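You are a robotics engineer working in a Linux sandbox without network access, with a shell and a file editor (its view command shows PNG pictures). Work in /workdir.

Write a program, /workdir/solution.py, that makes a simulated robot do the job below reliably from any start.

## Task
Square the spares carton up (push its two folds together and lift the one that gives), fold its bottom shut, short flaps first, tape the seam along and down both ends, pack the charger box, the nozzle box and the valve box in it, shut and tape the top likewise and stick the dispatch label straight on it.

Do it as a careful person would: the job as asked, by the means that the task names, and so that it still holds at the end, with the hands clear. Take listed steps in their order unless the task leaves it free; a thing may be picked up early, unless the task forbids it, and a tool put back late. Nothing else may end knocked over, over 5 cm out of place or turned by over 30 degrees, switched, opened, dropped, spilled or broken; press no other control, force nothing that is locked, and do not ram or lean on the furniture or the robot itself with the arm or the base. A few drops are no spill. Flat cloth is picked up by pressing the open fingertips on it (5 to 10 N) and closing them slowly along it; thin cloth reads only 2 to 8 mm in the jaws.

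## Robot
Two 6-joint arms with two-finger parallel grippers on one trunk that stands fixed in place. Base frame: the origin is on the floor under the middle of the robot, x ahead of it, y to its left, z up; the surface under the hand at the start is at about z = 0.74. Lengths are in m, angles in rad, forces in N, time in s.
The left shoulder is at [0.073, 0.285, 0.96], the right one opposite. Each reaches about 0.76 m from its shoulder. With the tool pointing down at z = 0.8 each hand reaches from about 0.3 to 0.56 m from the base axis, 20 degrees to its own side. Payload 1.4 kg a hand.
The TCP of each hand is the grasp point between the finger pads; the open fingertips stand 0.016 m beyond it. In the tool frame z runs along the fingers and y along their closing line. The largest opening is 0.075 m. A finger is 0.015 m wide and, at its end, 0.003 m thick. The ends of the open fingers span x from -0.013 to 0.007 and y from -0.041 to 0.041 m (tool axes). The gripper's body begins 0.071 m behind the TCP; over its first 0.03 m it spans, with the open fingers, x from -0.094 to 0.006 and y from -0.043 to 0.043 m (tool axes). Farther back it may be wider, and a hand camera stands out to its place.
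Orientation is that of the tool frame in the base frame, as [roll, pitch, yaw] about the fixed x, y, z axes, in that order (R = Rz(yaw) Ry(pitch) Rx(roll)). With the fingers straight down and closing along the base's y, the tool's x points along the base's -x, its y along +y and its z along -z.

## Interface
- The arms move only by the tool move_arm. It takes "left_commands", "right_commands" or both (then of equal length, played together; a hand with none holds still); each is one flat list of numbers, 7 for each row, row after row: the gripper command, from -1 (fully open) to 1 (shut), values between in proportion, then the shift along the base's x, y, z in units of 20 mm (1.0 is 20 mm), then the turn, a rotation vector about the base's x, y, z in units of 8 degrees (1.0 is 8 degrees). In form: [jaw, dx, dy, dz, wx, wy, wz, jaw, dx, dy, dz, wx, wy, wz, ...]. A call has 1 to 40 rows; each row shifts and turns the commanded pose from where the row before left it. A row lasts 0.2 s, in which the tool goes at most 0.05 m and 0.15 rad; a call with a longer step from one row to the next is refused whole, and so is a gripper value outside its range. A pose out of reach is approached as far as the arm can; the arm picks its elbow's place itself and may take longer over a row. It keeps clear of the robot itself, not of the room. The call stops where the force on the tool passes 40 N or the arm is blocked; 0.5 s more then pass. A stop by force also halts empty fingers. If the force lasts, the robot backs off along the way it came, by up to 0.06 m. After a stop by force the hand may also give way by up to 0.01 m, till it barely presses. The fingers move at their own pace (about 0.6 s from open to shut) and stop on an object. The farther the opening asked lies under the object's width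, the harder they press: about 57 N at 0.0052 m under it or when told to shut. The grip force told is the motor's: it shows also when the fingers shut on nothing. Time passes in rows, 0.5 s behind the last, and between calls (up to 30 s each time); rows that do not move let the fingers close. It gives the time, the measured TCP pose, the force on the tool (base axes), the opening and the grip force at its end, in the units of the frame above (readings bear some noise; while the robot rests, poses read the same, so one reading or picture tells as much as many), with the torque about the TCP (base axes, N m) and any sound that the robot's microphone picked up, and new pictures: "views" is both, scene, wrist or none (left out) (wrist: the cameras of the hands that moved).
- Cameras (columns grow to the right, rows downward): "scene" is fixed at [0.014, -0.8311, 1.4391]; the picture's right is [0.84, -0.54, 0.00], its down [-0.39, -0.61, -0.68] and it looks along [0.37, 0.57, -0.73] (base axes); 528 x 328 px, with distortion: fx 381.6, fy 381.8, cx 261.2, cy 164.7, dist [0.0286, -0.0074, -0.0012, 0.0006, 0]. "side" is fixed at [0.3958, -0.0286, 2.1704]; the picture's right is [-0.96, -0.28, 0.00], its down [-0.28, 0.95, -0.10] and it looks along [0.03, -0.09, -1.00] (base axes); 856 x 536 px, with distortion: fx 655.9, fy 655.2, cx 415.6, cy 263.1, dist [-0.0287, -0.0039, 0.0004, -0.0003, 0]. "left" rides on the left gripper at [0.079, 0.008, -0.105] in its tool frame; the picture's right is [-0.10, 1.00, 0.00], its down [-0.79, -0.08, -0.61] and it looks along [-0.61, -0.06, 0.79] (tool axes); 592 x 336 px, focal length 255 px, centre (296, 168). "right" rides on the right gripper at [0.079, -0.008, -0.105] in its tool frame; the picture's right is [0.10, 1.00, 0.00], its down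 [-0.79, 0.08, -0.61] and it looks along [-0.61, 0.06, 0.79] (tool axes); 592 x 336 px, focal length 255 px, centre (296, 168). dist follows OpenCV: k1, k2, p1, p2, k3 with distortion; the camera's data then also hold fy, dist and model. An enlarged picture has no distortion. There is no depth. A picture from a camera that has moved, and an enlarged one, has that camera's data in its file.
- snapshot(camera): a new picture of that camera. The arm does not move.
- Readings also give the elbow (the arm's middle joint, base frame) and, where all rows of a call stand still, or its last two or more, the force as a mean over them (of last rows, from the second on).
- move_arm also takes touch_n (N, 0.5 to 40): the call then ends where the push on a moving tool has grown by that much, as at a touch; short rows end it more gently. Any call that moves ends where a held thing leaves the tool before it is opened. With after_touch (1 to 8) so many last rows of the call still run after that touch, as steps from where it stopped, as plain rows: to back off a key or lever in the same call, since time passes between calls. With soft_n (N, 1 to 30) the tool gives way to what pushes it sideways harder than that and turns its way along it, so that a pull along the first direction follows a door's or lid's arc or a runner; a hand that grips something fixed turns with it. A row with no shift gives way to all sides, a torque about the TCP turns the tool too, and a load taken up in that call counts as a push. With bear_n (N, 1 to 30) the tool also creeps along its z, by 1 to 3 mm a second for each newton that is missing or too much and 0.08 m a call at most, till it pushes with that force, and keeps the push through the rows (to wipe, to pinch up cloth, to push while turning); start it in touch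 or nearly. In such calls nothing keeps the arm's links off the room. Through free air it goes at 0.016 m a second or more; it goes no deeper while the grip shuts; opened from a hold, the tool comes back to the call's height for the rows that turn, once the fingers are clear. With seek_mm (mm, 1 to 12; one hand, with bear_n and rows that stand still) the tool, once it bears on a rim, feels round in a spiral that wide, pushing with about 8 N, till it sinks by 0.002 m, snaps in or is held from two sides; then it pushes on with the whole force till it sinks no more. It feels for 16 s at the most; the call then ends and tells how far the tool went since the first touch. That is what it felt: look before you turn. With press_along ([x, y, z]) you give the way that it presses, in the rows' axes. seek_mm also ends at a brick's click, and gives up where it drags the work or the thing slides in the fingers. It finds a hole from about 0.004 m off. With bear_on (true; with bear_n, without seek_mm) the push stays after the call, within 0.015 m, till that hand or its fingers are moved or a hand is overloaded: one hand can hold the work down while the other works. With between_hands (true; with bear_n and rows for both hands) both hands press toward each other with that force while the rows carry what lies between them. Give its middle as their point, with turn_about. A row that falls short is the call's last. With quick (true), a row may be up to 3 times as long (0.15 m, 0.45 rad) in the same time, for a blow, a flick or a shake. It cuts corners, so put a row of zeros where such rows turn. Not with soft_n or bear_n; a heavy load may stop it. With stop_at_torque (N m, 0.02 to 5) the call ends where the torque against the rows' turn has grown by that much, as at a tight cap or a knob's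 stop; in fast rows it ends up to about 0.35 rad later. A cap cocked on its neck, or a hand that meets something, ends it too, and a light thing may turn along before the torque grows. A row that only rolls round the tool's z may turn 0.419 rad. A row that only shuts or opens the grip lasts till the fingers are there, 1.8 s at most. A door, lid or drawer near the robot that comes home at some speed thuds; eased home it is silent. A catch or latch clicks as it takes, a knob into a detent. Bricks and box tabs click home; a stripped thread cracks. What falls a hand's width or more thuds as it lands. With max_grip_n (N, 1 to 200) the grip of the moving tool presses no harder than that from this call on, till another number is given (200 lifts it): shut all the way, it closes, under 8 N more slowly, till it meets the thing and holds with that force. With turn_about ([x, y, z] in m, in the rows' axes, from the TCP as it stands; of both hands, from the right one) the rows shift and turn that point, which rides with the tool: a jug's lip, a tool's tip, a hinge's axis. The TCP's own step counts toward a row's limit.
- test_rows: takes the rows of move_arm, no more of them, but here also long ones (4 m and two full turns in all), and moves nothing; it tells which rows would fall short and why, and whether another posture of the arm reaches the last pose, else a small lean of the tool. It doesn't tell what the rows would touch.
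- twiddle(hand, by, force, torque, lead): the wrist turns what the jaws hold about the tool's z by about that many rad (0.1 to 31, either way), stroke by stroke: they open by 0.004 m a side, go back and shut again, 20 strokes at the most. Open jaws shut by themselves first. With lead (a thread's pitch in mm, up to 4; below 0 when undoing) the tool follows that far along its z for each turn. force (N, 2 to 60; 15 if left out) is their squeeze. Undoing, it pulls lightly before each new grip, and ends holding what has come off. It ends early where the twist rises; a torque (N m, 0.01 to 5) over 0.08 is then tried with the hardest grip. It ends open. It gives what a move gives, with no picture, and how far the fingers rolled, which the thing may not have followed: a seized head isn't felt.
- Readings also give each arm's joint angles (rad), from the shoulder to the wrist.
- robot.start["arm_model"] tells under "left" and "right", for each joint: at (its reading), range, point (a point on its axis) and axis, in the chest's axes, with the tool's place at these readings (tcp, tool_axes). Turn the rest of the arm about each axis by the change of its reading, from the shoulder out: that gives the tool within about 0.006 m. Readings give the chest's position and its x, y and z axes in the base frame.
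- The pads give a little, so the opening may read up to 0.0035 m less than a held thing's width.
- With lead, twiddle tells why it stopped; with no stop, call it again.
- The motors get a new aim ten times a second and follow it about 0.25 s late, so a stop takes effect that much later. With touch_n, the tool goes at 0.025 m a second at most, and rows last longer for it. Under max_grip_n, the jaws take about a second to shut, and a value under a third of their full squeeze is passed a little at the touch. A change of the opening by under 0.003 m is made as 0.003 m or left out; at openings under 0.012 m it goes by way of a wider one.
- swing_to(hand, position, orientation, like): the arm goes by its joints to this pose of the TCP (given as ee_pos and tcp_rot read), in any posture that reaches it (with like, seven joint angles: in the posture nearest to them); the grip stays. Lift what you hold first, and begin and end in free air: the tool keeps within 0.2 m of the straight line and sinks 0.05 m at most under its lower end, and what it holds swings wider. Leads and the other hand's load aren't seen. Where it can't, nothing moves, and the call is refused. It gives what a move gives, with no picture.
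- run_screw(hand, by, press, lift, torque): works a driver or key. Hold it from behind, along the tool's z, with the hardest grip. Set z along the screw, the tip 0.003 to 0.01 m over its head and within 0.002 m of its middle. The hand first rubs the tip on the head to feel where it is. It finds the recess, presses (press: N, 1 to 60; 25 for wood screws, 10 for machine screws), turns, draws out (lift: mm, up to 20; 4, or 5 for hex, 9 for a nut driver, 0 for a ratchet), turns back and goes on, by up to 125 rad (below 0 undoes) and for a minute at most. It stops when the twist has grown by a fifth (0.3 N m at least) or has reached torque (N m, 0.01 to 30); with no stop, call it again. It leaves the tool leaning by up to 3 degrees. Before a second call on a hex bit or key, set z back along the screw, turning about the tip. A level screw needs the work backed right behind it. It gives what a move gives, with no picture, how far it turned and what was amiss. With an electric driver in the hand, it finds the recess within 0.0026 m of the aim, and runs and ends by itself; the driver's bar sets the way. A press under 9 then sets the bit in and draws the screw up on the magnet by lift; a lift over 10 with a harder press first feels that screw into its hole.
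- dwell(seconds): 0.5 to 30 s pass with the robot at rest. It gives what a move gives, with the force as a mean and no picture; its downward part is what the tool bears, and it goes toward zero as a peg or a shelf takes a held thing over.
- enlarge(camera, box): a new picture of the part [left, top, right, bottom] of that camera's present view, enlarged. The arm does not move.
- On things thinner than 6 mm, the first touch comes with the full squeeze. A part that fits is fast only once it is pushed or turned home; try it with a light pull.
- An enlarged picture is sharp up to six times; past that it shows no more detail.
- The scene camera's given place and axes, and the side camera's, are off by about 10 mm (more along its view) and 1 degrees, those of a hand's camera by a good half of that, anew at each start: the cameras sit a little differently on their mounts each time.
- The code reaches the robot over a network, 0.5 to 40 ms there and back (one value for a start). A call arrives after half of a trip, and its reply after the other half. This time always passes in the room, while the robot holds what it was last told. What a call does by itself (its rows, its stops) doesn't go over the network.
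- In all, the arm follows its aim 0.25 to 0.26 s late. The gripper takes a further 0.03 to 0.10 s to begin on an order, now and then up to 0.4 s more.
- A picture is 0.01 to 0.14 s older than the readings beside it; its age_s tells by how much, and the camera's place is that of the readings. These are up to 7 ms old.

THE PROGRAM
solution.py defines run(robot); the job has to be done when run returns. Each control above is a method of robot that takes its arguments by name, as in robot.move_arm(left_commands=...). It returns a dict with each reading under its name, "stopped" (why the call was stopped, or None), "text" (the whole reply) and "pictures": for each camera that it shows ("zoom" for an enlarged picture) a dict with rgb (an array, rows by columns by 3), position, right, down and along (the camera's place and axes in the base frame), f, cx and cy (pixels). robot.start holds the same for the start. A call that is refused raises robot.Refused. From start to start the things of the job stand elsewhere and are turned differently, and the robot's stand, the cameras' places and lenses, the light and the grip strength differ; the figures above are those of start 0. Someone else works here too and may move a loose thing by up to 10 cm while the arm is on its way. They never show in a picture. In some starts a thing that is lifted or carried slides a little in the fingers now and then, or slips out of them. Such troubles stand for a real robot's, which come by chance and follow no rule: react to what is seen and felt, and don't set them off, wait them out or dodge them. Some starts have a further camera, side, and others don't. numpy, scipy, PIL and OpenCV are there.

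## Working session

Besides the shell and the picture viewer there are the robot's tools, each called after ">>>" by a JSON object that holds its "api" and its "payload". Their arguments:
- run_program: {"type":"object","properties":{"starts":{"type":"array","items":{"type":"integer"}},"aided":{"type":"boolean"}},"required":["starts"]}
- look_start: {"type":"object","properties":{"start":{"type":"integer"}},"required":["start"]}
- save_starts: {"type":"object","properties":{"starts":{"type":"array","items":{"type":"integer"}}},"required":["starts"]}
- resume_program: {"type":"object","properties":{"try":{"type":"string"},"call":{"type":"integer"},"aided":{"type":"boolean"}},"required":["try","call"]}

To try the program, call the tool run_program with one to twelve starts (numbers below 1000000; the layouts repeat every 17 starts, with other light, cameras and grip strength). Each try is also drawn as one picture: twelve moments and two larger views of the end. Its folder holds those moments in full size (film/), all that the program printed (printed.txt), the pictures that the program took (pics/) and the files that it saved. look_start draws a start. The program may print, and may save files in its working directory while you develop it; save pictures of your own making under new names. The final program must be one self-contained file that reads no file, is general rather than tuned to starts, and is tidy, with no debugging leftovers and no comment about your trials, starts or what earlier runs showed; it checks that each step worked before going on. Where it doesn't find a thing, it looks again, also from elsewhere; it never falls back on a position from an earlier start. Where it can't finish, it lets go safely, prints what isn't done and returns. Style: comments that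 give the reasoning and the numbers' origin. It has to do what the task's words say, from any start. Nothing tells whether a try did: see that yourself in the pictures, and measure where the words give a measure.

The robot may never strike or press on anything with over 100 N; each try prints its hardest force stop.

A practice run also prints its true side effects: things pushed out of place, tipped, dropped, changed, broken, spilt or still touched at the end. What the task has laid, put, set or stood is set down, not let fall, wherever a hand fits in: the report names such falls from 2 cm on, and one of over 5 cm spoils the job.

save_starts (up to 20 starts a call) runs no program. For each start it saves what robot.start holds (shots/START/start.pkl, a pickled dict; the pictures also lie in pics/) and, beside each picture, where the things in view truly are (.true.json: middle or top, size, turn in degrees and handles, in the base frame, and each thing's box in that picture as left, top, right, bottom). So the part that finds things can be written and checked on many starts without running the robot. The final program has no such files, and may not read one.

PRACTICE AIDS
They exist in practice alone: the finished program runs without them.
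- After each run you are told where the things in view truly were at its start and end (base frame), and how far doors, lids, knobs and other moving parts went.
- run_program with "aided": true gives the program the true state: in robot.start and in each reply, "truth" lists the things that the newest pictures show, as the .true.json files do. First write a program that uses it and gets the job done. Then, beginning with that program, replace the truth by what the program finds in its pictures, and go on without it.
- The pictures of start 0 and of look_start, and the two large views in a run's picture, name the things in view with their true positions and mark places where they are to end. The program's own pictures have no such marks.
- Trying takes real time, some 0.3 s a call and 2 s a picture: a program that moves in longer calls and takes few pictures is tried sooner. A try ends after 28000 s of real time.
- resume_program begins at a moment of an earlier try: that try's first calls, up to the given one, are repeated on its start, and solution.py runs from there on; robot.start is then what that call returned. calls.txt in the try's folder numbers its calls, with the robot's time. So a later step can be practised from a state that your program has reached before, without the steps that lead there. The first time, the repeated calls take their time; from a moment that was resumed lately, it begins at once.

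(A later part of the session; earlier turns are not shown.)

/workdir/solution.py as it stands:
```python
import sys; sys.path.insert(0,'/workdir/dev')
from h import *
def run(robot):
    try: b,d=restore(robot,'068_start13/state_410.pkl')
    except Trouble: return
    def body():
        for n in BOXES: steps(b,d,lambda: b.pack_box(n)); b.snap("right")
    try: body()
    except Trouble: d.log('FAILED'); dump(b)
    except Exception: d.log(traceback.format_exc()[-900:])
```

```bash
cd /workdir && cat src/g_flaps.py src/h_tape.py
```

```text
# ---------------------------------------------------------------------------------------------
# Folding the flaps
# ---------------------------------------------------------------------------------------------

SHORTS, LONGS = FLAPS[:2], FLAPS[2:]
LONG_ANGLES = [-18, 0, 8, 17, 28, 40, 52, 64, 77, 90, 70, 35]


def on_flap(carton, name, R, reach, along=0.0, force=0.0, jaw=0.0):
    """Fingertips on a flap's outer face, reach from its hinge and along (u or w) from its middle, pushing it shut."""
    hinge, out, normal = carton.flap(name)
    return tip_at(hinge + out * reach + carton.wall(name)[1] * along - normal * 0.008, R, jaw, normal * force)


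def hand_options(toward, tilt, roll=0, span=(15, 8, 20)):
    """Tool axes round a favourite bearing, tilt and roll, up to two spans from it, each with a cost for how far off it is."""
    steps = np.stack(np.meshgrid(*[np.arange(-2, 3)] * 3), -1).reshape(-1, 3)
    return [(0.03 * step @ step, pointing(*(step * span + (toward, tilt, roll)))) for step in steps]


class Folder(Squarer):
    """Folds the upper flaps."""

    def press(self, **ways):
        """Take hands through waypoints that push. Creases differ in stiffness, and a fingertip that ran ahead of its flap
        would slide toward the hinge; so each push is corrected by how far the finger stays behind, before it goes on.
        A hand that pinches the carton holds against the pushes."""
        extra, shift = dict.fromkeys(ways, 0.0), dict.fromkeys(ways, np.zeros(3))
        for stage in zip(*ways.values()):
            for _ in range(3):
                goals = {hand: Way(way.p + shift[hand], way.R, way.jaw, self.arms[hand].bearable(unit(way.push) * max(norm(way.push) + extra[hand], 0.5)))
                         for hand, way in zip(ways, stage)}
                against = -sum(way.push for way in goals.values()) * vec(1, 1, 0)
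                self.rig.move(speed=0.06, **goals, **{hand: arm.here(push=against) for hand, arm in self.arms.items() if arm.holds() and hand not in ways and not arm.weight})
                misses, lags = {hand: self.arms[hand].miss() + shift[hand] for hand in ways}, []
                for hand, miss in misses.items():
                    arm, along = self.arms[hand], unit(goals[hand].push)
                    lags.append(-miss @ along)
                    extra[hand] = np.clip(extra[hand] + 0.7 * lags[-1] / (along @ arm.give(arm.q) @ along), -3, 5)
                    shift[hand] = np.clip(shift[hand] - 0.5 * (miss + along * lags[-1]), -0.012, 0.012)
                if max(map(norm, misses.values())) < 0.009:
                    break
            self.note(" .")
            if max(lags) > 0.025:
                raise Trouble("a flap is stuck")

    @staticmethod
    def pinch(carton, along, slant, facing):
        """Open fingers round the near flap's edge, slanted along it."""
        hinge, out, _ = carton.flap("near", 0)
        return Way(hinge + out * (FLAP - 0.016) + carton.u * along, frame(carton.u * sin(slant) - out * cos(slant), carton.u * facing), 0.045)

    def unpinch(self, hand):
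        if self.arms[hand].holds():
            self.rig.move(**{hand: self.arms[hand].here()})
            self.rig.grip(hand, 0.045)
            self.rig.move(**{hand: self.arms[hand].here().back(0.05)})

    def come_to(self, angles, pinch=False, **jobs):
        """Bring hands before their flaps, and give their waypoints for pushing the flaps through these angles and letting them back.
        A hand's job is its flap, contact(carton, axes, angle, pushing) that gives a waypoint, and the tool axes to choose from.
        An empty carton slides at under 1 N, so for a single push the other hand may first pinch the near flap."""
        peak, other = np.argmax(angles), self.other(next(iter(jobs)))

        def stages():
            # The tube turns square about its near wall while the first short flap goes in.
            first, wall = self.carton, self.carton.wall("near")[0]
            cartons = [first.but(shear=first.shear + (90 - first.shear) * ramp(i, 1.5, 2),
                                 **{name: a + first.values[name] * (1 - max(a, 0) / angles[peak]) * (i < peak) for name, _, _ in jobs.values()}) for i, a in enumerate(angles)]
            return [c.but(**dict(zip("xy", c.centre + wall - c.wall("near")[0]))) for c in cartons]

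        def path(hand, turns):
            return [jobs[hand][1](carton, R, a, 0 < i <= peak) for i, (carton, R, a) in enumerate(zip(cartons, turns, angles))]

        cartons, turns, goals = stages(), {}, {}
        beside = [other.here(0)] * 6 + [None] * len(angles) if other.push.any() else None
        for hand, (_, _, options) in jobs.items():
            turns[hand], ease = self.plan_turns(hand, lambda turns: path(hand, turns), options, cartons, beside)
            beside = path(hand, turns[hand])
            self.note("plan", hand, *dict.fromkeys("%d/%d" % (wrap(bearing(R[:, 2]) - self.carton.yaw), np.degrees(np.arccos(-R[2, 2]))) for R in turns[hand]), ease, truth=False)
            if ease < -0.5:
                raise Trouble(f"the {hand} hand has no room at the carton")
        if not other.push.any():
            self.park(hand)
        if pinch:
            grip, ease = self.choose(lambda *grip: self.comfort(other.name, [self.pinch(self.carton, *grip)] * len(angles), "carton", touched=self.carton.blocks(), beside=beside),
                                     [(0, other.side * along, -other.side * slant, facing) for along in (0.06, 0.09) for slant in range(-20, 61, 10) for facing in (1, -1)])
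            self.note("pinch", grip, ease, truth=False)
            self.travel(other.name, self.pinch(self.carton, *grip).back(0.05))
        for hand in jobs:
            self.travel(hand, path(hand, turns[hand])[0].back(0.02))
        self.glance("carton", *HANDS)
        cartons = stages()
        ways = {hand: path(hand, turns[hand]) for hand in jobs}
        self.rig.move(speed=0.06, **{hand: way[0] for hand, way in ways.items()}, **({other.name: self.pinch(self.carton, *grip)} if pinch else {}))
        self.rig.trim(*jobs)
        if pinch and self.rig.grip(other.name, 0) < 0.0012:
            raise Trouble("the near flap was missed")
        self.things["carton"] = cartons[peak].values
        return [way[1:] for way in ways.values()]

    def let_back(self, rests, **ways):
        """Hands let their flaps spring back to about the angles in rests, and leave."""
        self.rig.move(speed=0.06, **{hand: ways[hand] + [ways[hand][-1].back(0.04)] if hand in ways else arm.here() for hand, arm in self.arms.items()})
        self.things["carton"] = dict(self.carton.values, **rests)
        for hand in HANDS:
            self.unpinch(hand)
        self.see_carton(hands=[])

    def push_short(self, hand, depth):
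        """Press the short flap on this hand's side to that angle; gives the waypoints for letting it back.

        Pushed from both ends, the tube would shear flat. Held by its near wall and pushed by two open fingertips
        abreast, it turns square; and once the flap is half in, that keeps it square."""
        name, side, u, w = SHORTS[hand == "right"], self.arms[hand].side, self.carton.u, self.carton.w
        angles = [a for a in (-20, -3, 8, 18, 30, 43, 56, 70, 85, 100, 116, 132, 145) if a < depth - 6] + [depth]
        back = [a for a in (125, 100, 70) if a < depth]

        def contact(carton, R, angle, pushing):
            abreast = np.cross(carton.flap(name, min(angle, 43))[2], R[:, 2])
            R = frame(R[:, 2], np.cross(abreast * (abreast @ R[:, 1]), R[:, 2]))
            return on_flap(carton, name, R, 0.062, -0.012 * (angle < 80), np.interp(angle, (0, 15, 150), (1, 3, 6)) * pushing, OPEN * (angle < 80 and (pushing or angle < 0)))

        options = [(abs(ahead) / 60 + abs(lean - 30) / 200, turn(u, ahead) @ turn(w, side * lean) @ frame(-Z, facing * u))
                   for ahead in range(-6, 31, 6) for lean in range(0, 49, 8) for facing in (1, -1)]
        (ways,) = self.come_to(angles + back, pinch=True, **{hand: (name, contact, options)})
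        self.press(**{hand: ways[:-len(back)]})
        return ways[-len(back):]

    def crease(self, hand):
        """Press a short flap far into the carton, so that it stays down: a crease keeps 0.65 of a bend beyond 15 degrees."""
        name = SHORTS[hand == "right"]
        self.let_back({name: 88}, **{hand: self.push_short(hand, 156 + 6 * (self.carton.values[name] > 60))})

    def long_job(self, hand):
        """The left hand works along the far flap, the right hand from in front of the near one."""
        name, yaw = LONGS[hand == "left"], self.carton.yaw

        def contact(carton, R, angle, pushing):
            return on_flap(carton, name, R, np.interp(carton.values[name], (40, 80), (0.074, 0.066)), self.arms[hand].side * 0.015,
                           np.interp(angle, (0, 15, 77, 90), (1, 3, 4, 7)) * pushing)

        return name, contact, hand_options(yaw + 8, 50, 0, (8, 7, 10)) if hand == "left" else hand_options(yaw + 125, 42)

    def fold_longs(self):
        """Fold both long flaps right down, at once so that the pushes cancel. Let go, they come half way back and keep the short flaps in."""
        left, right = self.come_to(LONG_ANGLES, **{hand: self.long_job(hand) for hand in HANDS})
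        self.press(left=left[:-2], right=right[:-2])
        self.rig.call("dwell", seconds=5)       # a crease that is held takes a little more set
        self.let_back(dict.fromkeys(LONGS, 50), left=left[-2:], right=right[-2:])

    def shut(self):
        """Short flaps first, then the long ones, till those rest low enough for one hand to shut both."""
        for _ in range(3):
            if min(self.carton.values[name] for name in LONGS) < 45:
                self.fold_longs()

    def hold_shut(self, beside):
        """The left hand's open fingertips come down astride the seam, shut both long flaps and keep them so.
        It leaves room for the right hand to come to the waypoint beside."""
        def stages():
            first = min(self.carton.values[name] for name in LONGS)
            return [self.carton.but(**dict.fromkeys(LONGS, angle)) for angle in np.linspace(first, 90, 5)[[0, 0, 1, 2, 3, 4]]]

        def path(turns):
            ways = []
            for i, (carton, R) in enumerate(zip(stages(), turns)):
                hinge, out, _ = carton.flap("far")
                jaw = np.clip(WIDTH + 0.13 * out @ carton.w, 0.05, OPEN)
                height = hinge[2] + out[2] * (WIDTH - jaw) / 2 / -(out @ carton.w) + 0.007 + 0.03 * (i == 0)
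                ways.append(tip_at(vec(*carton.centre[:2], height) - carton.u * 0.07, R, jaw, -Z * (0, 1, 4, 6, 8, 11)[i]))
            return ways

        options = [(tilt / 300, pointing(self.carton.yaw + off, tilt)) for off in (0, 8) for tilt in range(25, 66, 5)]
        turns, ease = self.plan_turns("left", path, options, stages(), [self.arms["right"].here(0)] * 5 + [beside])
        self.note("plan hold", *dict.fromkeys("%d/%d" % (wrap(bearing(R[:, 2]) - self.carton.yaw), np.degrees(np.arccos(-R[2, 2]))) for R in turns), ease, truth=False)
        self.travel("left", path(turns)[0])
        self.glance("carton", "left")
        self.rig.trim("left")
        self.press(left=path(turns)[1:])
        self.things["carton"] = stages()[-1].values
        self.glance("carton", "left")
        if self.arms["left"].tip()[2] > self.carton.top[2] + 0.012:
            raise Trouble("the long flaps are not shut")


# ---------------------------------------------------------------------------------------------
# Taping
# ---------------------------------------------------------------------------------------------

GUN_MIDDLE, GUN_WEIGHT = vec(0.015, 0, 0), 5.4
# For taping the gun is held near its middle, with the camera toward the nose; only so can the wrist take it over both ends.
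TAPING = new_grasp(vec(-0.049, 0.0175, 0.002), np.eye(3))
# For sliding it over the table, the hand is the other way round, and may lean to reach farther.
SHIFTING = [(abs(aside) / 30 + abs(slant - 25) / 60 - 4 * (along + 0.08), new_grasp(vec(along, 0.0175, 0.002), turn(X, aside) @ frame(vec(sin(slant), 0, cos(slant)), -X)))
            for along in (-0.08, -0.11, -0.135) for slant in (15, 25, 35) for aside in (0, -10, -20)]
# The roller's way from the right end over the top to the left end. Each station gives its middle's place (to the left of the
# top's middle, and above it), the gun's lean (0: nose down, 90: nose back along the seam), and the push (to the left, down).
# Tape sticks where the roller presses with 3 N. At 35 degrees back from a face, the blade cuts it.
END = LENGTH / 2 + BOARD + ROLLER_RADIUS
BEFORE = (-END - 0.03, -0.05, -12, 0, 0)
UP_THE_END = [(-END, -0.05, -12, 1, 0), (-END, -0.05, -12, 6.5, 0), (-END, -0.03, -9, 6.5, 0), (-END, -0.018, -5, 6, 0), (-END, -0.009, -2, 6, 0),
              (-END, -0.009, -2, 0.5, 0), (-END, 0.02, 2, 0, 0), (-0.114, 0.02, 5, 0, 0), (-0.114, 0.012, 5, 0, 1),
              *[(s, 0.012, 8, 0, 7.5) for s in (-0.114, -0.09, -0.06, -0.03)]]
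DOWN_THE_END = [*[(s, 0.012, lean, 0, 7.5) for s, lean in ((-0.01, 18), (0.01, 28), (0.03, 38), (0.05, 47), (0.07, 55), (0.09, 62), (0.104, 66), (0.114, 68))],
                (0.114, 0.012, 68, 0, 0.5), (END + 0.006, 0.016, 70, 0, 0), (END + 0.006, -0.008, 70, 0, 0), (END, -0.008, 70, -1, 0), (END, -0.008, 70, -6.5, 0),
                (END, -0.03, 67, -6.5, 0), (END, -0.057, 64, -6.5, 0)]
CUTTING = [(END, -0.057, lean, -4, 0) for lean in (55, 47, 41, 35)]


def between(first, last, share):
    return {name: first[name] + share * (last[name] - first[name]) for name in ("x", "y", "yaw")}


class Taper(Folder):
    """Works the tape gun with the right hand."""

    def carry_gun(self, grasp):
        arm, (origin, axes) = self.arms["right"], held(grasp)
        self.grasp = grasp
        arm.cargo = np.c_[origin + GUN_SPHERES[:, :3] @ axes.T, GUN_SPHERES[:, 3]]
        arm.weight, arm.weight_at, arm.point = GUN_WEIGHT, origin + axes @ GUN_MIDDLE, origin + axes @ ROLLER

    def station(self, along, height, lean, ahead, down):
        carton = self.carton
        axes = turn(carton.w, -lean) @ np.column_stack([-Z, -carton.u, carton.w])
        return holding(self.grasp, carton.top - carton.u * along + Z * height - axes @ ROLLER, axes, 0, -carton.u * ahead - Z * down)

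    def gun_ease(self, grasp, values):
        way = holding(grasp, *lying_gun(values), 0.06)
        return self.comfort("right", [way.back(0.07), way], "gun")

    def grip_gun(self, grasp):
        def way(distance):
            return holding(grasp, *lying_gun(self.things["gun"]), 0.06).back(distance)

        self.travel("right", way(0.07))
        self.glance("gun", "right")
        self.rig.move(speed=0.06, right=way(0.03))
        self.rig.trim("right")
        self.rig.move(speed=0.05, right=way(0))
        if not 0.017 < self.rig.grip("right", 0) < 0.027:
            raise Trouble("the gun's handle was missed")

    def leave_gun(self, values):
        arm = self.arms["right"]
        arm.let_go()
        self.things["gun"] = values
        self.rig.move(right=arm.here())
        self.rig.grip("right", 0.06)
        self.rig.move(right=arm.here().back(0.08))

    def shift_gun(self, goal):
        """Slide the gun over the table to another place."""
        (grasp,), ease = self.choose(lambda grasp: min(self.gun_ease(grasp, values) for values in (self.things["gun"], goal)), SHIFTING)
        self.note("shifting", grasp["at"][0], grasp["tool"][:, 2], ease, truth=False)
        self.grip_gun(grasp)
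        self.rig.move(speed=0.06, swivel=20, right=[holding(grasp, *lying_gun(between(self.things["gun"], goal, f))) for f in (0.33, 0.67, 1)])
        self.leave_gun(goal)
        self.refresh("gun")

    def ready_gun(self):
        """Where the wrist cannot roll or reach as far as the taping grip needs, the gun is first shifted on the table."""
        def score(goal):
            sweep = [b.corners() for f in (0.5, 1) for b in obstacle("gun", between(first, goal, f))]
            return min(self.gun_ease(TAPING, goal), self.room(np.vstack(sweep), "gun") / 0.03, (goal["x"] - self.table_edge - 0.1) / 0.05)

        self.park("left")
        self.refresh("gun")
        first = self.things["gun"]
        if self.gun_ease(TAPING, first) < 0.3:
            (goal,), ease = self.choose(score, [(2 * np.hypot(dx, dy) + twist / 150, dict(x=first["x"] + dx, y=first["y"] + dy, yaw=first["yaw"] + twist))
                                                for dx in (0, -0.04, -0.08) for dy in (-0.04, 0, 0.04) for twist in range(0, 61, 10)])
            self.note("shift gun", np.array([goal[k] - first[k] for k in NEAR_SPREAD]), ease, truth=False)
            self.shift_gun(goal)

    def take_gun(self):
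        self.grip_gun(TAPING)
        self.gun_place = self.things.pop("gun")
        self.carry_gun(TAPING)
        self.rig.move(speed=0.06, right=self.arms["right"].here().shifted(Z * 0.07))

    def see_gun(self):
        self.carry_gun(self.see_held("right", self.grasp, gun_parts))

    def return_gun(self):
        origin, axes = lying_gun(self.gun_place)
        self.travel("right", holding(self.grasp, origin + Z * 0.07, axes))
        self.see_gun()
        self.rig.move(speed=0.06, right=holding(self.grasp, origin + Z * 0.012, axes))
        self.rig.trim("right")
        self.rig.move(speed=0.03, right=holding(self.grasp, origin - Z * 0.003, axes))
        self.leave_gun(self.gun_place)

    def roll(self, stations):
        """Take the roller through stations, while the left hand bears down on the carton and takes half of the sideways push.
        Where the roller presses, it shows how far the face lies from where it was thought; the later stations allow for that.
        Friction and the tape's pull hold the roller back, so its aim is moved on by as much as it stays behind."""
        (left, right), lead = self.arms.values(), np.zeros(3)
        for station in stations:
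            way = self.station(*station)
            free = np.array([d for d, force in zip((self.carton.u, Z), station[3:]) if not force])
            lead = lead @ free.T @ free
            for _ in range(4):
                self.rig.move(speed=0.04, swivel=20, right=Way(way.p + self.felt_off + lead, way.R, 0, right.bearable(way.push)),
                              left=left.here(push=left.bearable(vec(*-way.push[:2] / 2, -10))))
                miss = right.miss() + lead
                face = unit(way.push) * (miss @ unit(way.push)) if norm(way.push) > 5 else np.zeros(3)
                self.felt_off = np.clip(self.felt_off + face, -0.015, 0.015)
                if max(norm(free @ miss), norm(face)) < 0.004:
                    break
                lead = np.clip(lead - 0.7 * miss @ free.T @ free, -0.025, 0.025)
            self.note(" .", np.array(station), *[np.round(vec(-self.carton.u @ m, self.carton.w @ m, m[2]) * 1e3) for m in (miss, self.felt_off)], _, truth=False)
            if norm(miss) > 0.025 or norm(left.miss()) > 0.03 or not right.holds():
                raise Trouble("the roller is off its way")

    def feel_top(self):
        """The height of the top for the laden hand, by a touch with the roller beside the seam."""
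        right, way = self.arms["right"], self.station(-0.095, 0.012, 0, 0, 0).shifted(-0.06 * self.carton.w)
        self.travel("right", way.shifted(Z * 0.04))
        self.see_gun()
        way = self.station(-0.095, 0.012, 0, 0, 0).shifted(-0.06 * self.carton.w)
        self.rig.move(speed=0.05, right=[way, Way(way.p, way.R, 0, -5 * Z)], wait=0.2)
        self.felt_off = Z * np.clip(right.miss()[2], -0.015, 0.015)
        self.note("top", self.felt_off, truth=False)
        self.rig.move(right=[way, way.shifted(Z * 0.04)])

    def anchor(self, ways):
        """The left hand's shut fingertips on the far flap, out of the way of the gun as the right hand takes these waypoints."""
        carton = self.carton

        def way(along, R):
            return tip_at(carton.top + carton.u * along + carton.w * 0.062 + Z * 0.004, R, 0, -7 * Z)

        options = [(cost + abs(along + 0.05), along, R) for cost, R in hand_options(carton.yaw - 38, 55, -30, (10, 8, 15)) for along in (-0.07, -0.04)]
        best, ease = self.choose(lambda *o: self.comfort("left", [way(*o)] * len(ways), "carton", touched=carton.blocks(), beside=ways), options)
        self.note("anchor", best[0], wrap(bearing(best[1][:, 2]) - carton.yaw), ease, truth=False)
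        return way(*best)

    def tape(self):
        """Tape the seam in one stroke: up the right end, along the top and down the left end."""
        left, right = self.arms.values()
        self.ready_gun()
        self.carry_gun(TAPING)      # for planning only
        self.hold_shut(self.station(*UP_THE_END[-1]))
        right.let_go()
        self.take_gun()
        self.feel_top()
        self.travel("right", self.station(*BEFORE))
        self.see_gun()
        self.rig.move(right=self.station(*BEFORE))
        self.rig.trim("right")
        self.roll(UP_THE_END)
        self.note("up")
        anchor = self.anchor([self.station(*s) for s in DOWN_THE_END + CUTTING])
        self.rig.move(left=[left.here(), left.here().shifted(Z * 0.03), anchor.shifted(Z * 0.03), anchor.shifted(0), anchor])
        self.note("anchored")
        self.felt_off *= Z
        self.roll(DOWN_THE_END)
        self.rig.heard = ""
        for station in CUTTING:
            if "snap" not in self.rig.heard:
                self.roll([station])
        self.rig.move(speed=0.06, right=[right.here(), right.here().shifted(-0.025 * self.carton.u)])
        self.rig.move(left=[left.here(), left.here().shifted(Z * 0.05)])
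        self.note("taped")
        self.park("left")
        self.return_gun()

    def tape_seen(self, views):
        """How much redder than the card beside it the seam looks at best: at points along the top, and down each end.
        It is NaN where no view shows it."""
        carton = self.carton
        spots = [(carton.top + carton.u * s, Z) for s in np.arange(-0.11, 0.111, 0.01)] \
            + [(carton.top + side * carton.u * (LENGTH / 2 + BOARD) - Z * depth, side * carton.u) for side in (-1, 1) for depth in (0.015, 0.025, 0.035)]
        points, normals = map(np.array, zip(*spots))
        best = np.full(len(points), np.nan)
        for view in views:
            view.screens = self.blocks("carton")
            redness = cv2.GaussianBlur(np.log((view.rgb[..., 0] + 10.0) / (view.rgb[..., 2] + 10.0)), (0, 0), 1)
            for side in (-1, 1):
                pairs = points[:, None] + vec(0.008, 0.05)[:, None] * side * carton.w
                seen = view.sees(pairs).all(1) & ((unit(view.pose()[0] - points) * normals).sum(1) > 0.25)
                best = np.fmax(best, np.where(seen, sample(redness, view.project(pairs)) @ vec(1, -1), np.nan))
        return best

    def is_taped(self):
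        """Whether the long flaps are down, and tape shows all along the seam and 35 mm down both ends."""
        views = []
        for count in (1, 3):
            for hand, arm in self.arms.items():
                outward = self.carton.u * arm.side
                views += self.zooms(self.carton.centre, 0.25) + self.look(hand, self.carton.centre + outward * 0.1, 0.3, count, (25, 40, 55), outward)
            self.refit("carton", views)
            redder = self.tape_seen(views)
            self.note("tape", " ".join("%.0f" % (10 * v) for v in redder), truth=False)
            if (redder > 0.18).all():       # tape gives 0.3 to 0.7, bare card under 0.1
                break
        return not (redder <= 0.18).any() and min(self.carton.values[name] for name in LONGS) > 80

    def seal(self):
        """Tape the seam; if that leaves a gap, a second strip goes over the first."""
        for _ in range(2):
            self.tape()
            if self.is_taped():
                return
        raise Trouble("the tape has gaps")
```

```bash
cd /workdir && cat src/f_square.py src/i_pack.py src/z_job.py; cat dev/stubs.py dev/dry.py dev/M dev/T
```

```text
# ---------------------------------------------------------------------------------------------
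# Squaring the carton up
# ---------------------------------------------------------------------------------------------

WORK_YAW = -62          # with the seam at this bearing, the right arm can take the gun over both ends


class Squarer(Bench):
    """Pushes the carton about, opens it into a tube and stands that on end."""

    @property
    def carton(self):
        return Carton(self.things["carton"])

    def spot(self):
        """Where both arms work best: 0.4 m out and 0.2 m to the right, if the table's edge and the leaflet allow."""
        front = leaflet_front(self.things["leaflet"]).corners()[:, 0].min()
        return max(min(0.40, front - 0.17), self.table_edge + 0.12), -0.20

    def see_carton(self, *variants, hands=HANDS, **spread):
        """Fit the carton anew from all cameras; these hands go where they see it well, and if need be both do."""
        middle = self.carton.centre
        for hands, count in ((hands, 1), (HANDS, 3)):
            views = [view for hand in hands for view in self.look(hand, middle, 0.36, count)]
            if self.refit("carton", views + [self.snap(hand) for hand in HANDS if hand not in hands] + self.zooms(middle, 0.3), *variants, **spread):
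                return
        raise Trouble("the carton is not as it should be")

    def pushes(self, goal):
        """Straight pushes on the carton's outline [(start, direction, length)], those first that bring it nearest to goal.

        It slides as a plate whose friction acts 0.14 m from its middle; the fingertip holds within 30 degrees of square."""
        carton, arm_of_friction = self.carton, 0.14
        flat = carton.shear < 10
        half = vec(LENGTH / 2 + WIDTH / 2 * flat + BOARD, LONG_WALL / 2 + FLAP if carton.lying else WIDTH / 2 + BOARD, 0)
        sides = [(side, np.cross(Z, side)) for side in (X, Y, -X, -Y) if flat or not carton.lying or side[0]]
        # On a lying tube only the walls between the flaps are firm.
        reach = half * 0.8 if flat or not carton.lying else vec(0, LONG_WALL / 3, 0)
        starts, inward, ways = map(np.array, zip(*[(side * half + s * along * reach, -side, -turn(Z, carton.yaw + slant) @ side)
                                                   for side, along in sides for s in np.linspace(-1, 1, 7) for slant in (-25, 0, 25)]))
        rim = np.vstack([side * half + np.linspace(-1, 1, 9)[:, None] * np.cross(Z, side) * half for side in (X, Y, -X, -Y)])
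        place, yaw = np.tile(vec(*carton.centre[:2], TABLE + 0.02), (len(ways), 1)), np.full(len(ways), np.radians(carton.yaw))
        allowed = min(0.012, self.room(place[0] + rim @ turn(Z, carton.yaw).T, "carton") - 0.002)
        found, alive = [], np.ones(len(ways), bool)

        def off():
            return np.hypot(norm(place[:, :2] - vec(goal["x"], goal["y"])), 0.2 * np.radians(wrap(np.degrees(yaw) - goal["yaw"])))

        before = off()
        for step in range(1, 15):
            axes = spin(Z, yaw)
            lever = np.cross(Z, (axes @ starts[..., None])[..., 0])
            force = ways - lever * ((lever * ways).sum(1) / (arm_of_friction ** 2 + norm(lever) ** 2))[:, None]
            place, yaw = place + 0.01 * force, yaw + 0.01 * (lever * force).sum(1) / arm_of_friction ** 2
            alive &= (unit(force) * (axes @ inward[..., None])[..., 0]).sum(1) > cos(30)
            alive &= self.room(place[:, None] + rim @ np.swapaxes(axes, 1, 2), "carton") > allowed
            alive &= place[:, 0] > min(self.table_edge + 0.11, carton.centre[0])
            after = off()
            found += [(after[i], i, 0.01 * step) for i in np.flatnonzero(alive & (after < before - 0.006))]
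        height = TABLE if flat else carton.centre[2] - 0.03
        best = {i: length for _, i, length in sorted(found, reverse=True)}
        order = dict.fromkeys(i for _, i, _ in sorted(found))
        return [(vec(*carton.centre[:2], height) + turn(Z, carton.yaw) @ starts[i], ways[i], best[i]) for i in order]

    def shove(self, goal):
        """One push with a fingertip toward the goal; False if there is none that helps."""
        carton = self.carton

        def ways(R):
            before, end = tip_at(start - 0.022 * direction, R, 0), tip_at(start + (length - 0.004) * direction, R, 0, 1.5 * direction)
            return [before.back(0.05), before.shifted(Z * 0.006), before, end, end.shifted(-0.02 * direction).back(0.04)]

        def score(hand, R):
            # A finger that leans into its way digs into the table, as friction swings it down.
            arm = self.arms[hand]
            give = arm.give(arm.joints(ways(R)[2])[0])[2]
            return min(self.comfort(hand, ways(R)[:3], "carton", touched=carton.blocks()), self.comfort(hand, ways(R)[3:], "carton"),
                       1 if start[2] > TABLE else 1.2 - give @ direction / give[2])

        for start, direction, length in self.pushes(goal)[:40]:
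            options = [(tilt / 150 + abs(off) / 400 + abs(roll) / 400, hand, pointing(bearing(start - arm.mount) + off, tilt, roll))
                       for hand, arm in self.arms.items() for tilt in (0, 20, 45) for off in (-50, 0, 50) for roll in (-60, 0, 60)]
            (hand, R), ease = self.choose(score, options)
            if ease > 0.3 and (start - 0.022 * direction)[0] > self.table_edge + 0.01:
                break
        else:
            return False
        self.park(self.other(hand).name)
        self.travel(hand, ways(R)[0])
        self.rig.move(speed=0.08, **{hand: ways(R)[1]})
        self.rig.trim(hand)
        self.rig.move(speed=0.05, **{hand: ways(R)[2:]})
        moved = carton.centre + direction * length * 0.7
        self.see_carton({}, dict(x=moved[0], y=moved[1]), hands=[hand])
        return True

    def bring(self, yaw, ease):
        """Push the carton to a place near the work spot, till ease(carton) says that the next step has room."""
        def score(goal):
            return min(ease(goal), self.room(goal.points(), "carton") / 0.02)

        if ease(self.carton) < 0.4:
            x, y = self.spot()
            places = [((abs(dx - 0.04) + abs(dy + 0.04)) * 2 + abs(twist) / 100, self.carton.but(x=x + dx, y=y + dy, yaw=yaw + twist))
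                      for dx in (0.02, 0.04, 0.06) for dy in (0.04, 0, -0.04, -0.08, -0.12, -0.16) for twist in (-12, 0, 12)]
            (goal,), _ = self.choose(score, places)
            for _ in range(12):
                if not self.shove(goal.values) or ease(self.carton) > 0.4:
                    break
        if ease(self.carton) < -0.2:
            raise Trouble("the carton could not be pushed to a place with room")

    @staticmethod
    def squeeze(carton, steps, slide, lean, left_ahead, right_ahead):
        """Waypoints of both hands' shut fingertips at the two folds, for steps of (shear, force, share of the slide).

        The left one leans toward its fold and is pressed on the table as a stop. The right one stands upright
        and takes its fold up along the arc. Once the tube is well open, both slide it to the right. Then the right
        finger leans over its fold and bears down on it, so that friction on the table can take the left one's place."""
        u, w = carton.u, carton.w
        fold = vec(*carton.centre[:2], TABLE) - u * ((LENGTH + WIDTH * cos(carton.shear)) / 2 + 0.006)
        upright, left, right = frame(-Z, -w), [], []
        for shear, force, share in steps:
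            shear = max(shear, carton.shear * (share == 0))
            at, wall, anchored, over = fold + u * slide * share, u * cos(shear) + Z * sin(shear), shear < 62, ramp(shear, 100, 30)
            R = turn(w, -lean - (45 - lean) * share) @ turn(u, left_ahead) @ upright
            left.append(tip_at(at - u * (0.005 + 0.008 * (force == 0)) + wall * 0.028 * (not anchored), R, 0, u * force - Z * (2 + 0.6 * force) * (anchored and force > 0)))
            # The fold rides 8 to 20 mm up the finger's outer face, which flares by 15 degrees.
            face = turn(w, -15 - 20 * over) @ np.column_stack([u, Z])
            tip = WIDTH * wall + face @ vec(0.004, -min(0.008 + 0.00012 * shear, 0.02, WIDTH * sin(shear) - 0.003))
            R = turn(w, -20 * over) @ turn(u, right_ahead + 0.2 * min(shear, 90)) @ upright
            right.append(tip_at(at + u * (LENGTH + 0.002 + 0.024 * (force == 0)) + tip, R, 0, -u * force - Z * 5 * over * (force > 0)))
        return left, right

    def plan_squeeze(self, carton):
        """The slide and the hands' leans that suit this place best, and how well they do."""
        steps = [(0, 0, 0), (30, 1, 0), (65, 1, 0), (65, 1, 0.5), (65, 1, 1), (110, 1, 1)]

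        def tube(slide, shear):
            x, y, _ = carton.centre + carton.u * (slide + WIDTH / 2 * (cos(shear) - cos(carton.shear)))
            return carton.but(x=x, y=y, shear=shear)

        def ways(*plan):
            return [[path[0].shifted(Z * 0.04)] + path for path in self.squeeze(carton, steps, *plan)]

        # The slide makes room for the tube to lean out over its left fold, and brings it to the work spot.
        room = {slide: self.room(tube(slide, 140).points(), "carton") / 0.02 for slide in np.arange(0, 0.15, 0.02)}
        options = [(abs(tube(slide, 85).centre[1] - self.spot()[1]) * 3 + (35 - lean) / 60 + abs(ahead - 10) / 200, slide, lean, ahead)
                   for slide in room for lean in (35, 25, 15) for ahead in (10, 25, 40)]
        left, left_ease = self.choose(lambda s, *o: min(room[s], self.comfort("left", ways(s, *o, 0)[0], "carton")), options)
        right, right_ease = self.choose(lambda a: min(self.comfort("right", ways(*left, a)[1], "carton", beside=ways(*left, a)[0]),
                                                      self.comfort("right", self.squeeze(carton, [(142, 1, 1)], *left, a)[1], "carton")),
                                        [(abs(ahead - 10) / 200, ahead) for ahead in (-20, -5, 10, 25, 40)])
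        return min(left_ease, right_ease), left + right, tube(left[0], 85)

    def square(self):
        """Push the folds together, lift the right one, and bend the tube past square so that it stays open."""
        def both(carton):
            ease, _, tube = self.plan_squeeze(carton)
            return min(ease, self.plan_rearing(tube)[0] - 0.2) if ease > 0 else ease

        self.bring(-85, both)
        carton, rig, left = self.carton, self.rig, self.arms["left"]
        ease, plan, tube = self.plan_squeeze(carton)
        self.note("plan", np.array(plan), ease)

        def go(*steps, share=0, hands=HANDS, **options):
            ways = self.squeeze(carton, [(*step, share) for step in steps], *plan)
            rig.move(**{hand: way for hand, way in zip(HANDS, ways) if hand in hands}, **options)
            self.note(steps[-1], span())

        def span():
            return norm(left.tip() - self.arms["right"].tip())

        def starts(height):
            return {hand: way.shifted(Z * height) for hand, (way,) in zip(HANDS, self.squeeze(carton, [(0, 0, 0)], *plan))}

        self.park(*HANDS)
        for hand, way in starts(0.04).items():
            self.travel(hand, way)
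        self.glance("carton", *HANDS)
        carton = self.carton
        rig.move(speed=0.06, **starts(0.005))
        rig.trim(*HANDS)
        go((0, 2), (0, 5), speed=0.03)
        if left.miss()[2] > 0.006:
            raise Trouble("the left fingertip did not get down to the table")
        if carton.shear < 12:
            go((15, 12), speed=0.03, wait=0.4)
            flat = span()
            # The creases give at 15 to 20 N. The soft wrists bear that only briefly, so it comes as a short push.
            for force in (26, 29, 32):
                go((15, 15), (15, force), (15, force), (18, 15), (24, 14), (30, 12), rate=60, wait=0.4)
                if span() < flat - 0.006:
                    break
                go((15, 12), speed=0.04)
            # With the fold up by 30 degrees, the fingertips are about 12 mm nearer to each other.
            if not 0.006 < flat - span() < 0.03:
                raise Trouble("the fold did not give")
        go((45, 8), (58, 5), (65, 4), speed=0.05)
        go((65, 4), (78, 3.5), (90, 3), (100, 2.5), (110, 2), share=1, speed=0.06)
        rig.move(left=[left.here().back(0.05), left.here().back(0.1).shifted(Z * 0.02 - carton.u * 0.03)])
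        self.note("left off")
        self.park("left")
        # A crease keeps about 0.6 of the farthest bend.
        go((120, 1), (130, 0.7), (142, 0.5), share=1, hands=["right"], speed=0.05, wait=2)
        go((125, 0.1), (110, 0.1), (95, 0.1), (80, 0), share=1, hands=["right"], speed=0.07)
        rig.move(right=self.arms["right"].here().shifted(Z * 0.04 + carton.u * 0.03))
        self.things["carton"] = tube.values
        self.see_carton({}, dict(shear=60), dict(shear=30), shear=15)
        if self.carton.shear < 70:
            raise Trouble("the tube did not stay open")

    @staticmethod
    def rearing(carton, goal, along, slant, lead):
        """The left hand's waypoints for taking the tube by its upper flap and rolling it onto its far end at goal:
        two that bring the open fingers round the flap, and those from the grip to the set-down.

        The fingers lie slanted on the flap, so that the roll is mostly one of the wrist. To keep the hand above the
        robot's plate, the flap is first bent up by lead degrees. Past 45 degrees the tube's foot would dig into the table
        if it were dragged, so the tube is carried clear, sagging on the crease, then set down and tipped upright."""
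        tool = frame(vec(sin(slant), 0, -cos(slant)), -vec(cos(slant), 0, sin(slant)))
        foot = -vec(0, WIDTH / 2 + BOARD, carton.foot)
        first, last = (c.centre + c.axes @ foot for c in (carton, goal))
        sag = 9 + lead / 4

        def way(angle, lift, bend, jaw=0):
            share = min(angle / 75, 1)
            hinge, out, _ = carton.flap("far", -bend)
            grip = (hinge + out * (FLAP - 0.019) + carton.u * along - first) @ carton.axes
            level = turn(Z, carton.yaw + share * wrap(goal.yaw - carton.yaw))
            return Way(first + share * (last - first) + Z * lift + level @ turn(X, 90 - angle) @ grip, level @ turn(X, 90 - angle - bend) @ tool, jaw)

        around = Way(way(0, 0, 0).p, way(0, 0, lead).R, 0.05)
        return [around.shifted(0.04 * turn(carton.u, -lead / 2) @ -carton.w), around, way(0, 0, lead, 0.03)] \
            + [way(angle, 0.035 * min(angle / 45, 1), np.interp(angle, (0, 50), (lead, sag))) for angle in range(15, 76, 10)] \
            + [way(75, 0, sag), way(83, 0, sag / 2), way(90, 0, 0)]

    def plan_rearing(self, carton):
        """The place to stand the tube at and the grip that suit it best, and how well they do."""
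        x, y = self.spot()
        goals = [(abs(dx) * 4 + abs(dy) * 4 + abs(twist) / 50, carton.but(x=x + dx, y=y + dy, yaw=WORK_YAW + twist, lying=False))
                 for dx in (-0.02, 0, 0.02, 0.04) for dy in (-0.06, -0.03, 0) for twist in (-10, 0)]
< truncated lines 246-257 >
...oal, grip = self.plan_rearing(self.carton)
        self.note("plan", np.array(grip), ease, goal.centre)
        self.park("right")
        self.travel("left", self.rearing(self.carton, goal, *grip)[0])
        self.glance("carton", "left")
        ways = self.rearing(self.carton, goal, *grip)
        rig.move(speed=0.06, left=ways[:3])
        self.note("grip", rig.grip("left", 0))
        if not left.holds():
            raise Trouble("the flap was missed")
        rig.move(speed=0.08, swivel=23, left=ways[3:-3])
        self.note("up", left.width)
        rig.move(speed=0.05, left=ways[-3:])
        self.things["carton"] = goal.values
        rig.grip("left", 0.045)
        rig.move(speed=0.08, left=left.here().back(0.06).shifted(Z * 0.02))
        self.see_carton(shear=10)


# ---------------------------------------------------------------------------------------------
# Turning the carton over, and packing it
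# ---------------------------------------------------------------------------------------------

PIVOT = vec(0, -0.06, -0.02)    # where the upturned carton is taken between two fingertips: level with its centre of mass
FLOOR = TABLE + 2 * BOARD
BOX_GRIP = 12                   # N: ample for 0.3 kg, and no danger to a light box
# The boxes' places across the carton: two side by side, and the third on top of the first.
# All go into the right part, to leave room for creasing the left flap.
SLOTS = (-0.036, 0.038, -0.026)


def box_grasp(name, slant, facing):
    """Across the box's width, 6 mm under its top, the fingers slanted along its length."""
    return new_grasp(Z * (BOXES[name][0][2] / 2 - 0.006), turn(Y, -slant) @ frame(-Z, -facing * X))


def picking(values, grasp, twist, aside):
    """Waypoints down to a box on the table, from either end (twist). If the hand leans aside, the box tilts to fit the jaws."""
    block = box_block(values)
    axes = block.axes @ turn(Z, twist)
    way = Way(holding(grasp, block.centre, axes).p, axes @ turn(X, aside) @ grasp["tool"], min(2 * block.half[1] + 0.024, OPEN))
    return [way.back(0.05).shifted(Z * 0.02), way.back(0.025), way]


class Packer(Taper):
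    """Turns the carton onto its taped bottom and fills it."""

    @staticmethod
    def swinging(carton, goal, hand, R):
        """One hand's waypoints for laying the carton down at goal: to the end wall, the squeeze, the swing, and away."""
        side = 1 if hand == "right" else -1
        first, last = carton.centre + carton.axes @ PIVOT, goal.centre - goal.axes @ PIVOT
        clear = TABLE + norm(PIVOT + vec(0, -WIDTH / 2 - BOARD, carton.foot))       # at this height its foot leaves the table

        def way(pivot, held, gap, force=0.0, lift=0.0):
            outward = held.u * side
            return tip_at(pivot + outward * (LENGTH / 2 + BOARD + 0.003 + gap), turn(Z, held.yaw - carton.yaw) @ R, 0, Z * lift - outward * force)

        return [way(first + Z * 0.03, carton, 0.04), way(first, carton, 0.015), way(first, carton, 0, 1), way(first, carton, 0, 6),
                way(vec(*(first + 0.03 * carton.w)[:2], clear), carton, 0, 6, 0.7), way(vec(*last[:2], clear + 0.004), goal, 0, 6, 0.7),
                way(last, goal, 0, 6), way(last, goal, 0), way(last + Z * 0.02, goal, 0.04)]

    def lay_down(self):
        """Lift the carton between two fingertips near its front, so that it swings onto its back wall, open toward the robot."""
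        def ease(hand, R):
            ways = self.swinging(carton, goal, hand, R)
            sweep = Block(carton.centre + carton.axes @ PIVOT, carton.axes, (LENGTH + 2 * BOARD, 0.36, 0.16))
            return min(self.comfort(hand, ways[:4], "carton", touched=[sweep]), self.comfort(hand, ways[4:], "carton"))

        def room(goal):
            return min(1, self.room(np.vstack([goal.points(), goal.points() + goal.w * 0.03 + Z * 0.04]), "carton") / 0.02)

        carton, (x, y) = self.carton, self.spot()
        goals = [(abs(dx - 0.05) * 4 + abs(dy) * 4 + abs(yaw + 74) / 100, carton.but(x=x + dx, y=y + dy, yaw=yaw, lying=True, sealed=True, **dict.fromkeys(FLAPS, 0.0)))
                 for dx in (0.01, 0.03, 0.05, 0.07) for dy in (-0.03, 0, 0.03) for yaw in (-82, -74, -66)]
        (goal,), goal_ease = self.choose(lambda goal: min(room(goal), self.plan_rearing(goal)[0] + 0.3), goals)
        turns = {}
        for hand, toward in zip(HANDS, (0, 160)):
            (turns[hand],), hand_ease = self.choose(lambda R: ease(hand, R), hand_options(carton.yaw + toward, 46, 0, (20, 8, 45)))
            self.note("swing", hand, wrap(bearing(turns[hand][:, 2]) - carton.yaw), np.degrees(np.arccos(-turns[hand][2, 2])), hand_ease, goal.centre, goal.yaw, goal_ease, truth=False)
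        for hand in HANDS:
            self.travel(hand, self.swinging(carton, goal, hand, turns[hand])[0])
        self.glance("carton", *HANDS)
        ways = {hand: self.swinging(self.carton, goal, hand, turns[hand]) for hand in HANDS}
        for first, last, wait in ((1, 2, 0), (2, 4, 0.4), (4, 6, 1.5), (6, 7, 0.4)):
            self.rig.move(speed=0.05, wait=wait, **{hand: way[first:last] for hand, way in ways.items()})
            self.note(" .", norm(self.arms["left"].tip() - self.arms["right"].tip()))
            if first == 1:
                self.rig.trim(*HANDS)
            elif abs(norm(self.arms["left"].tip() - self.arms["right"].tip()) - LENGTH - 0.012) > 0.02:
                raise Trouble("the carton is not between the fingertips")
        self.things["carton"] = goal.values
        self.rig.move(speed=0.05, **{hand: way[7:] for hand, way in ways.items()})
        self.see_carton()

    def entering(self, name, grasp, along, slant, facing, tilt, twist):
        """Waypoints from above the flaps down to the box's place. The hand is wider than a box, so it tilts toward the middle;
        the box then lands on an edge."""
        carton, across, (origin, axes) = self.carton, SLOTS[len(self.packed)], held(grasp)
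        support = FLOOR + (BOXES[self.packed[0]][0][2] if len(self.packed) == 2 else 0)
        upright = turn(carton.w, -slant) @ frame(-Z, -facing * carton.u)
        R = turn(Z, twist) @ turn(carton.u, tilt * np.sign(across)) @ upright
        length, _, height = np.abs(carton.axes.T @ R @ axes) @ BOXES[name][0] / 2
        middle = vec(*carton.centre[:2], support + height) + carton.u * min(along, LENGTH / 2 - 0.011 - length)
        way = Way(middle + carton.w * across - R @ origin, R, BOXES[name][0][1] + 0.009)
        above = Way(vec(*middle[:2] - 0.015 * carton.u[:2], carton.top[2] + FLAP + height + 0.03) - upright @ origin, upright, way.jaw)
        return [above] + [way.shifted(Z * h) for h in (0.13, 0.07, 0.02, 0)]

    def entries(self, name):
        """The ways of taking this box into the carton: (ease, hand, and the arguments of entering)."""
        found, walls = [], self.carton.blocks()
        for hand, slants, facings in (("right", range(8, 41, 8), (1, -1)), ("left", (32, 40, 48, 56), (1,))):
            for slant in slants:
                for facing in facings:
                    grasp = box_grasp(name, slant, facing)
                    options = [(tilt / 60 + abs(twist) / 60 + (0.06 - along) * 3, along, slant, facing, tilt, twist)
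                               for along in (0.015, 0.03, 0.045, 0.06) for tilt in (4, 10, 16) for twist in (-8, 0, 8)]
                    entry, ease = self.choose(lambda *o: self.comfort(hand, self.entering(name, grasp, *o), "carton", name, touched=walls), options)
                    found.append((ease, hand, entry))
        best = max(ease for ease, _, _ in found)
        return [entry for entry in found if entry[0] >= min(0.4, best)]

    def plan_box(self, values, entries):
        """The hand, the pick (grasp, twist, aside) and the entry that suit a box at this place best, and how well they do."""
        name, options = values["name"], {}
        for entry_ease, hand, entry in entries:
            for off, twist, aside in product((0, -8, 8, -16), (0, 180), (0, -12, 12)):
                key, cost = (hand, entry[1] + off, entry[2], twist, aside), (1 - entry_ease) / 3 + abs(off) / 40 + abs(aside) / 40
                if cost < options.get(key, (9,))[0]:
                    options[key] = cost, hand, (box_grasp(name, *key[1:3]), twist, aside), entry
        return self.choose(lambda hand, pick, _: self.comfort(hand, picking(values, *pick), name), options.values())

    def plan_relay(self, name, entries):
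        """The left hand's pick, a free place from which the box can be packed, and the twist to set it down with."""
        def putting(goal):
            return self.choose(lambda pick, twist: self.comfort("left", picking(goal, pick[0], twist, 0), name),
                               [(1 - merit, pick, twist) for merit, pick in picks for twist in (0, 180)])

        def score(goal):
            rim = box_block(goal).spheres(0.015)[:, :3]
            room = min(self.room(rim, name), rim[:, 0].min() - self.table_edge) / 0.028
            if room < 1 or putting(goal)[1] < 0.3:
                return min(room, 1) - 9
            return min(self.plan_box(goal, entries)[1] / 0.7, 1)

        picks = [(box_grasp(name, slant, 1), twist, aside) for slant, twist, aside in product(range(-24, 61, 12), (0, 180), range(-24, 25, 12))]
        picks = [(self.comfort("left", picking(self.things[name], *pick), name) - abs(pick[2]) / 60, pick) for pick in picks]
        picks = sorted(picks, key=lambda pair: -pair[0])[:8]
        goals = [(np.hypot(x - 0.38, y - 0.02) + abs(yaw + 20) / 500, dict(name=name, x=x, y=y, yaw=yaw))
                 for x, y, yaw in product(np.arange(0.22, 0.6, 0.035), np.arange(-0.1, 0.25, 0.035), range(-100, 80, 30))]
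        (goal,), ease = self.choose(score, goals)
        (pick, twist), _ = putting(goal)
        return pick, goal, twist, min(ease, self.comfort("left", picking(self.things[name], *pick), name))

    def take_box(self, hand, name, pick):
        arm, (_, width, _), grasp = self.arms[hand], BOXES[name][0], pick[0]
        self.park(self.other(hand).name)
        self.travel(hand, picking(self.things[name], *pick)[0])
        self.glance(name, hand)
        _, near, way = picking(self.things[name], *pick)
        self.rig.move(speed=0.06, **{hand: near})
        self.rig.trim(hand)
        self.rig.move(speed=0.05, **{hand: way})
        self.note("take", arm.miss())
        if abs(self.rig.grip(hand, 0, BOX_GRIP) - width) > 0.008:
            raise Trouble(f"the {name} was missed")
        arm.cargo, arm.weight, arm.weight_at = Block(*held(grasp), BOXES[name][0]).spheres(0.018), 1.5, held(grasp)[0]
        self.taken = name, self.things.pop(name), pick
        self.rig.move(speed=0.06, **{hand: arm.here().shifted(Z * 0.06)})

    def see_box(self, hand):
        name, _, (grasp, _, _) = self.taken
        return self.see_held(hand, grasp, lambda centre, axes: box_parts(name, centre, axes))

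    def set_down(self, hand, ways):
        """Lower a box along these waypoints, let go of it once it bears, and leave by the same way."""
        arm, shut = self.arms[hand], [Way(way.p, way.R) for way in ways]
        self.rig.move(speed=0.07, **{hand: shut[:-1]})
        self.rig.trim(hand)
        self.rig.move(speed=0.04, **{hand: Way(shut[-1].p, shut[-1].R, None, -Z * (arm.weight + 0.5))}, wait=0.2)
        self.note("down", arm.miss())
        if arm.miss()[2] > 0.018:
            raise Trouble("something is in the box's way")
        arm.let_go()
        self.rig.move(**{hand: shut[-1]})
        self.rig.grip(hand, ways[-1].jaw)
        self.rig.move(speed=0.08, **{hand: ways[-2::-1]})

    def put_box(self, hand, values, twist, aside=0):
        """Set the held box down on the table."""
        way = picking(values, self.taken[2][0], twist, aside)[-1]
        self.travel(hand, way.shifted(Z * 0.06, 0))
        way = picking(values, self.see_box(hand), twist, aside)[-1]
        self.set_down(hand, [way.shifted(Z * h) for h in (0.06, 0.015, 0)])
        self.things[values["name"]] = values

    def pack_box(self, name):
        """Put a box into the carton; if no grasp serves at both ends, the left hand first moves it to a better place."""
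        self.refresh(name)
        entries = self.entries(name)
        (hand, pick, entry), ease = self.plan_box(self.things[name], entries)
        self.note("box", name, hand, np.array(entry), pick[1:], ease, truth=False)
        if ease < 0.3:
            pick, goal, twist, ease = self.plan_relay(name, entries)
            self.note("relay", goal["x"], goal["y"], goal["yaw"], pick[1:], ease, truth=False)
            self.take_box("left", name, pick)
            self.put_box("left", goal, twist)
            self.refresh(name)
            (hand, pick, entry), ease = self.plan_box(self.things[name], entries)
            self.note("box", hand, np.array(entry), pick[1:], ease, truth=False)
        self.take_box(hand, name, pick)
        self.travel(hand, self.entering(name, pick[0], *entry)[0], jaw=0)
        self.glance("carton", hand)
        self.set_down(hand, self.entering(name, self.see_box(hand), *entry))
        self.packed.append(name)


class Job(Packer):
    def attempt(self, step, tries=4):
        for _ in range(tries):
            try:
                return step()
            except Trouble as trouble:
                last = trouble
                self.back_off()
                self.refresh(*LOOSE)
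                self.see_carton({}, dict(shear=2.2), dict(shear=30), dict(shear=85), shear=10)
        raise last
Bench.see_held=lambda s,h,g,p:g
_g=Rig.grip
def _grip(r,n,o,force=200):
    w=_g(r,n,o,force); f=sys._getframe(1).f_code.co_name
    return 0.021 if f=='grip_gun' else sys._getframe(1).f_locals['width'] if f=='take_box' else w
Rig.grip=_grip
Taper.is_taped=lambda s:True
"""dry run of solution.py: the arms follow their aims, the cameras confirm what is believed"""
import sys; sys.path.insert(0,'/workdir/dev')
from fake import *
import h,re
src=open('/workdir/solution.py').read(); n=int(re.search(r'start(\d+)',src).group(1)) if 'restore' in src else int(sys.argv[1])
def read(r,reply):
    for a in r.arms.values():
        if a.aim is not None: a.q=a.aim; a.width=max(a.jaw,0.003)
if 'restore' in src: Rig.read=read
Bench.refit=lambda *a,**k:True; Bench.snap=lambda *a:None; Bench.zooms=lambda *a:[]; h.dump=lambda *a,**k:None
Fake.dwell=lambda s,**k:dict(s.r,text='',stopped=None)
exec(open('/workdir/dev/stubs.py').read())
g={}; exec(src,g); g['dump']=h.dump; f=Fake(n); g['run'](f); print('sim',round(f.t))
#!/bin/bash
/workdir/dev/L ${1:-.} ${2:-70} ${3:-190} | sed -E 's/wall\(([-0-9.]+),([-0-9.]+),0.87.\)/\1,\2/; s/miss//g; s/felt//g; s/ (left|right) end / /g; s/\[ +/[/g; s/  +/ /g; s/^\[([0-9]+) [0-9]+s\] \. \|/./'
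#!/bin/bash
/workdir/dev/M ${1:-.} 400 ${3:-200} | grep -v "heard: rip'" | sed -E 's/^\[([0-9]+) [0-9]+s\]/\1/; s/\| \| l/l/; s/\. / /g; s/\.\]/]/g' | tail -n ${2:-60}
```

```bash
cd /workdir && sed -n 244,260p src/f_square.py; ls runs/069_start13/pics | tail -5; ls dev
```

```text
        goals = [(abs(dx) * 4 + abs(dy) * 4 + abs(twist) / 50, carton.but(x=x + dx, y=y + dy, yaw=WORK_YAW + twist, lying=False))
                 for dx in (-0.02, 0, 0.02, 0.04) for dy in (-0.06, -0.03, 0) for twist in (-10, 0)]
        (goal,), _ = self.choose(lambda goal: min(1, self.room(goal.points(), "carton") / 0.03), goals)

        grips = [(abs(along + 0.04) * 3 + abs(slant - 58) / 100 + lead / 100, along, slant, lead)
                 for along in (-0.04, -0.07) for slant in (45, 58, 70) for lead in (12, 25, 38)]
        grip, ease = self.choose(lambda *grip: self.comfort("left", self.rearing(carton, goal, *grip), "carton"), grips)
        return ease, goal, grip

    def stand_up(self):
        """Stand the open tube on its far end."""
        self.bring(-80, lambda carton: self.plan_rearing(carton)[0])
        rig, left = self.rig, self.arms["left"]
        ease, goal, grip = self.plan_rearing(self.carton)
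        self.note("plan", np.array(grip), ease, goal.centre)
        self.park("right")
        self.travel("left", self.rearing(self.carton, goal, *grip)[0])
584_zoom.png
589_side.json
589_side.png
593_right.json
593_right.png
L
M
R
S
T
__pycache__
base.py
cache
cal.pkl
calfit.py
calfit2.py
camfit.py
crop.py
dry.py
ed.py
fake.py
fiterr.py
fitkin.py
flaptest.py
geom.py
h.py
kin.py
l
layouts.py
off.py
ortho.py
rig2.py
search1.py
search2.py
search3.py
search4.py
search5.py
search6.py
search7.py
sheet.py
showfit.py
showgun.py
sph.py
stubs.py
survey.py
t1.py
t2.py
truths.pkl
truths17.pkl
```

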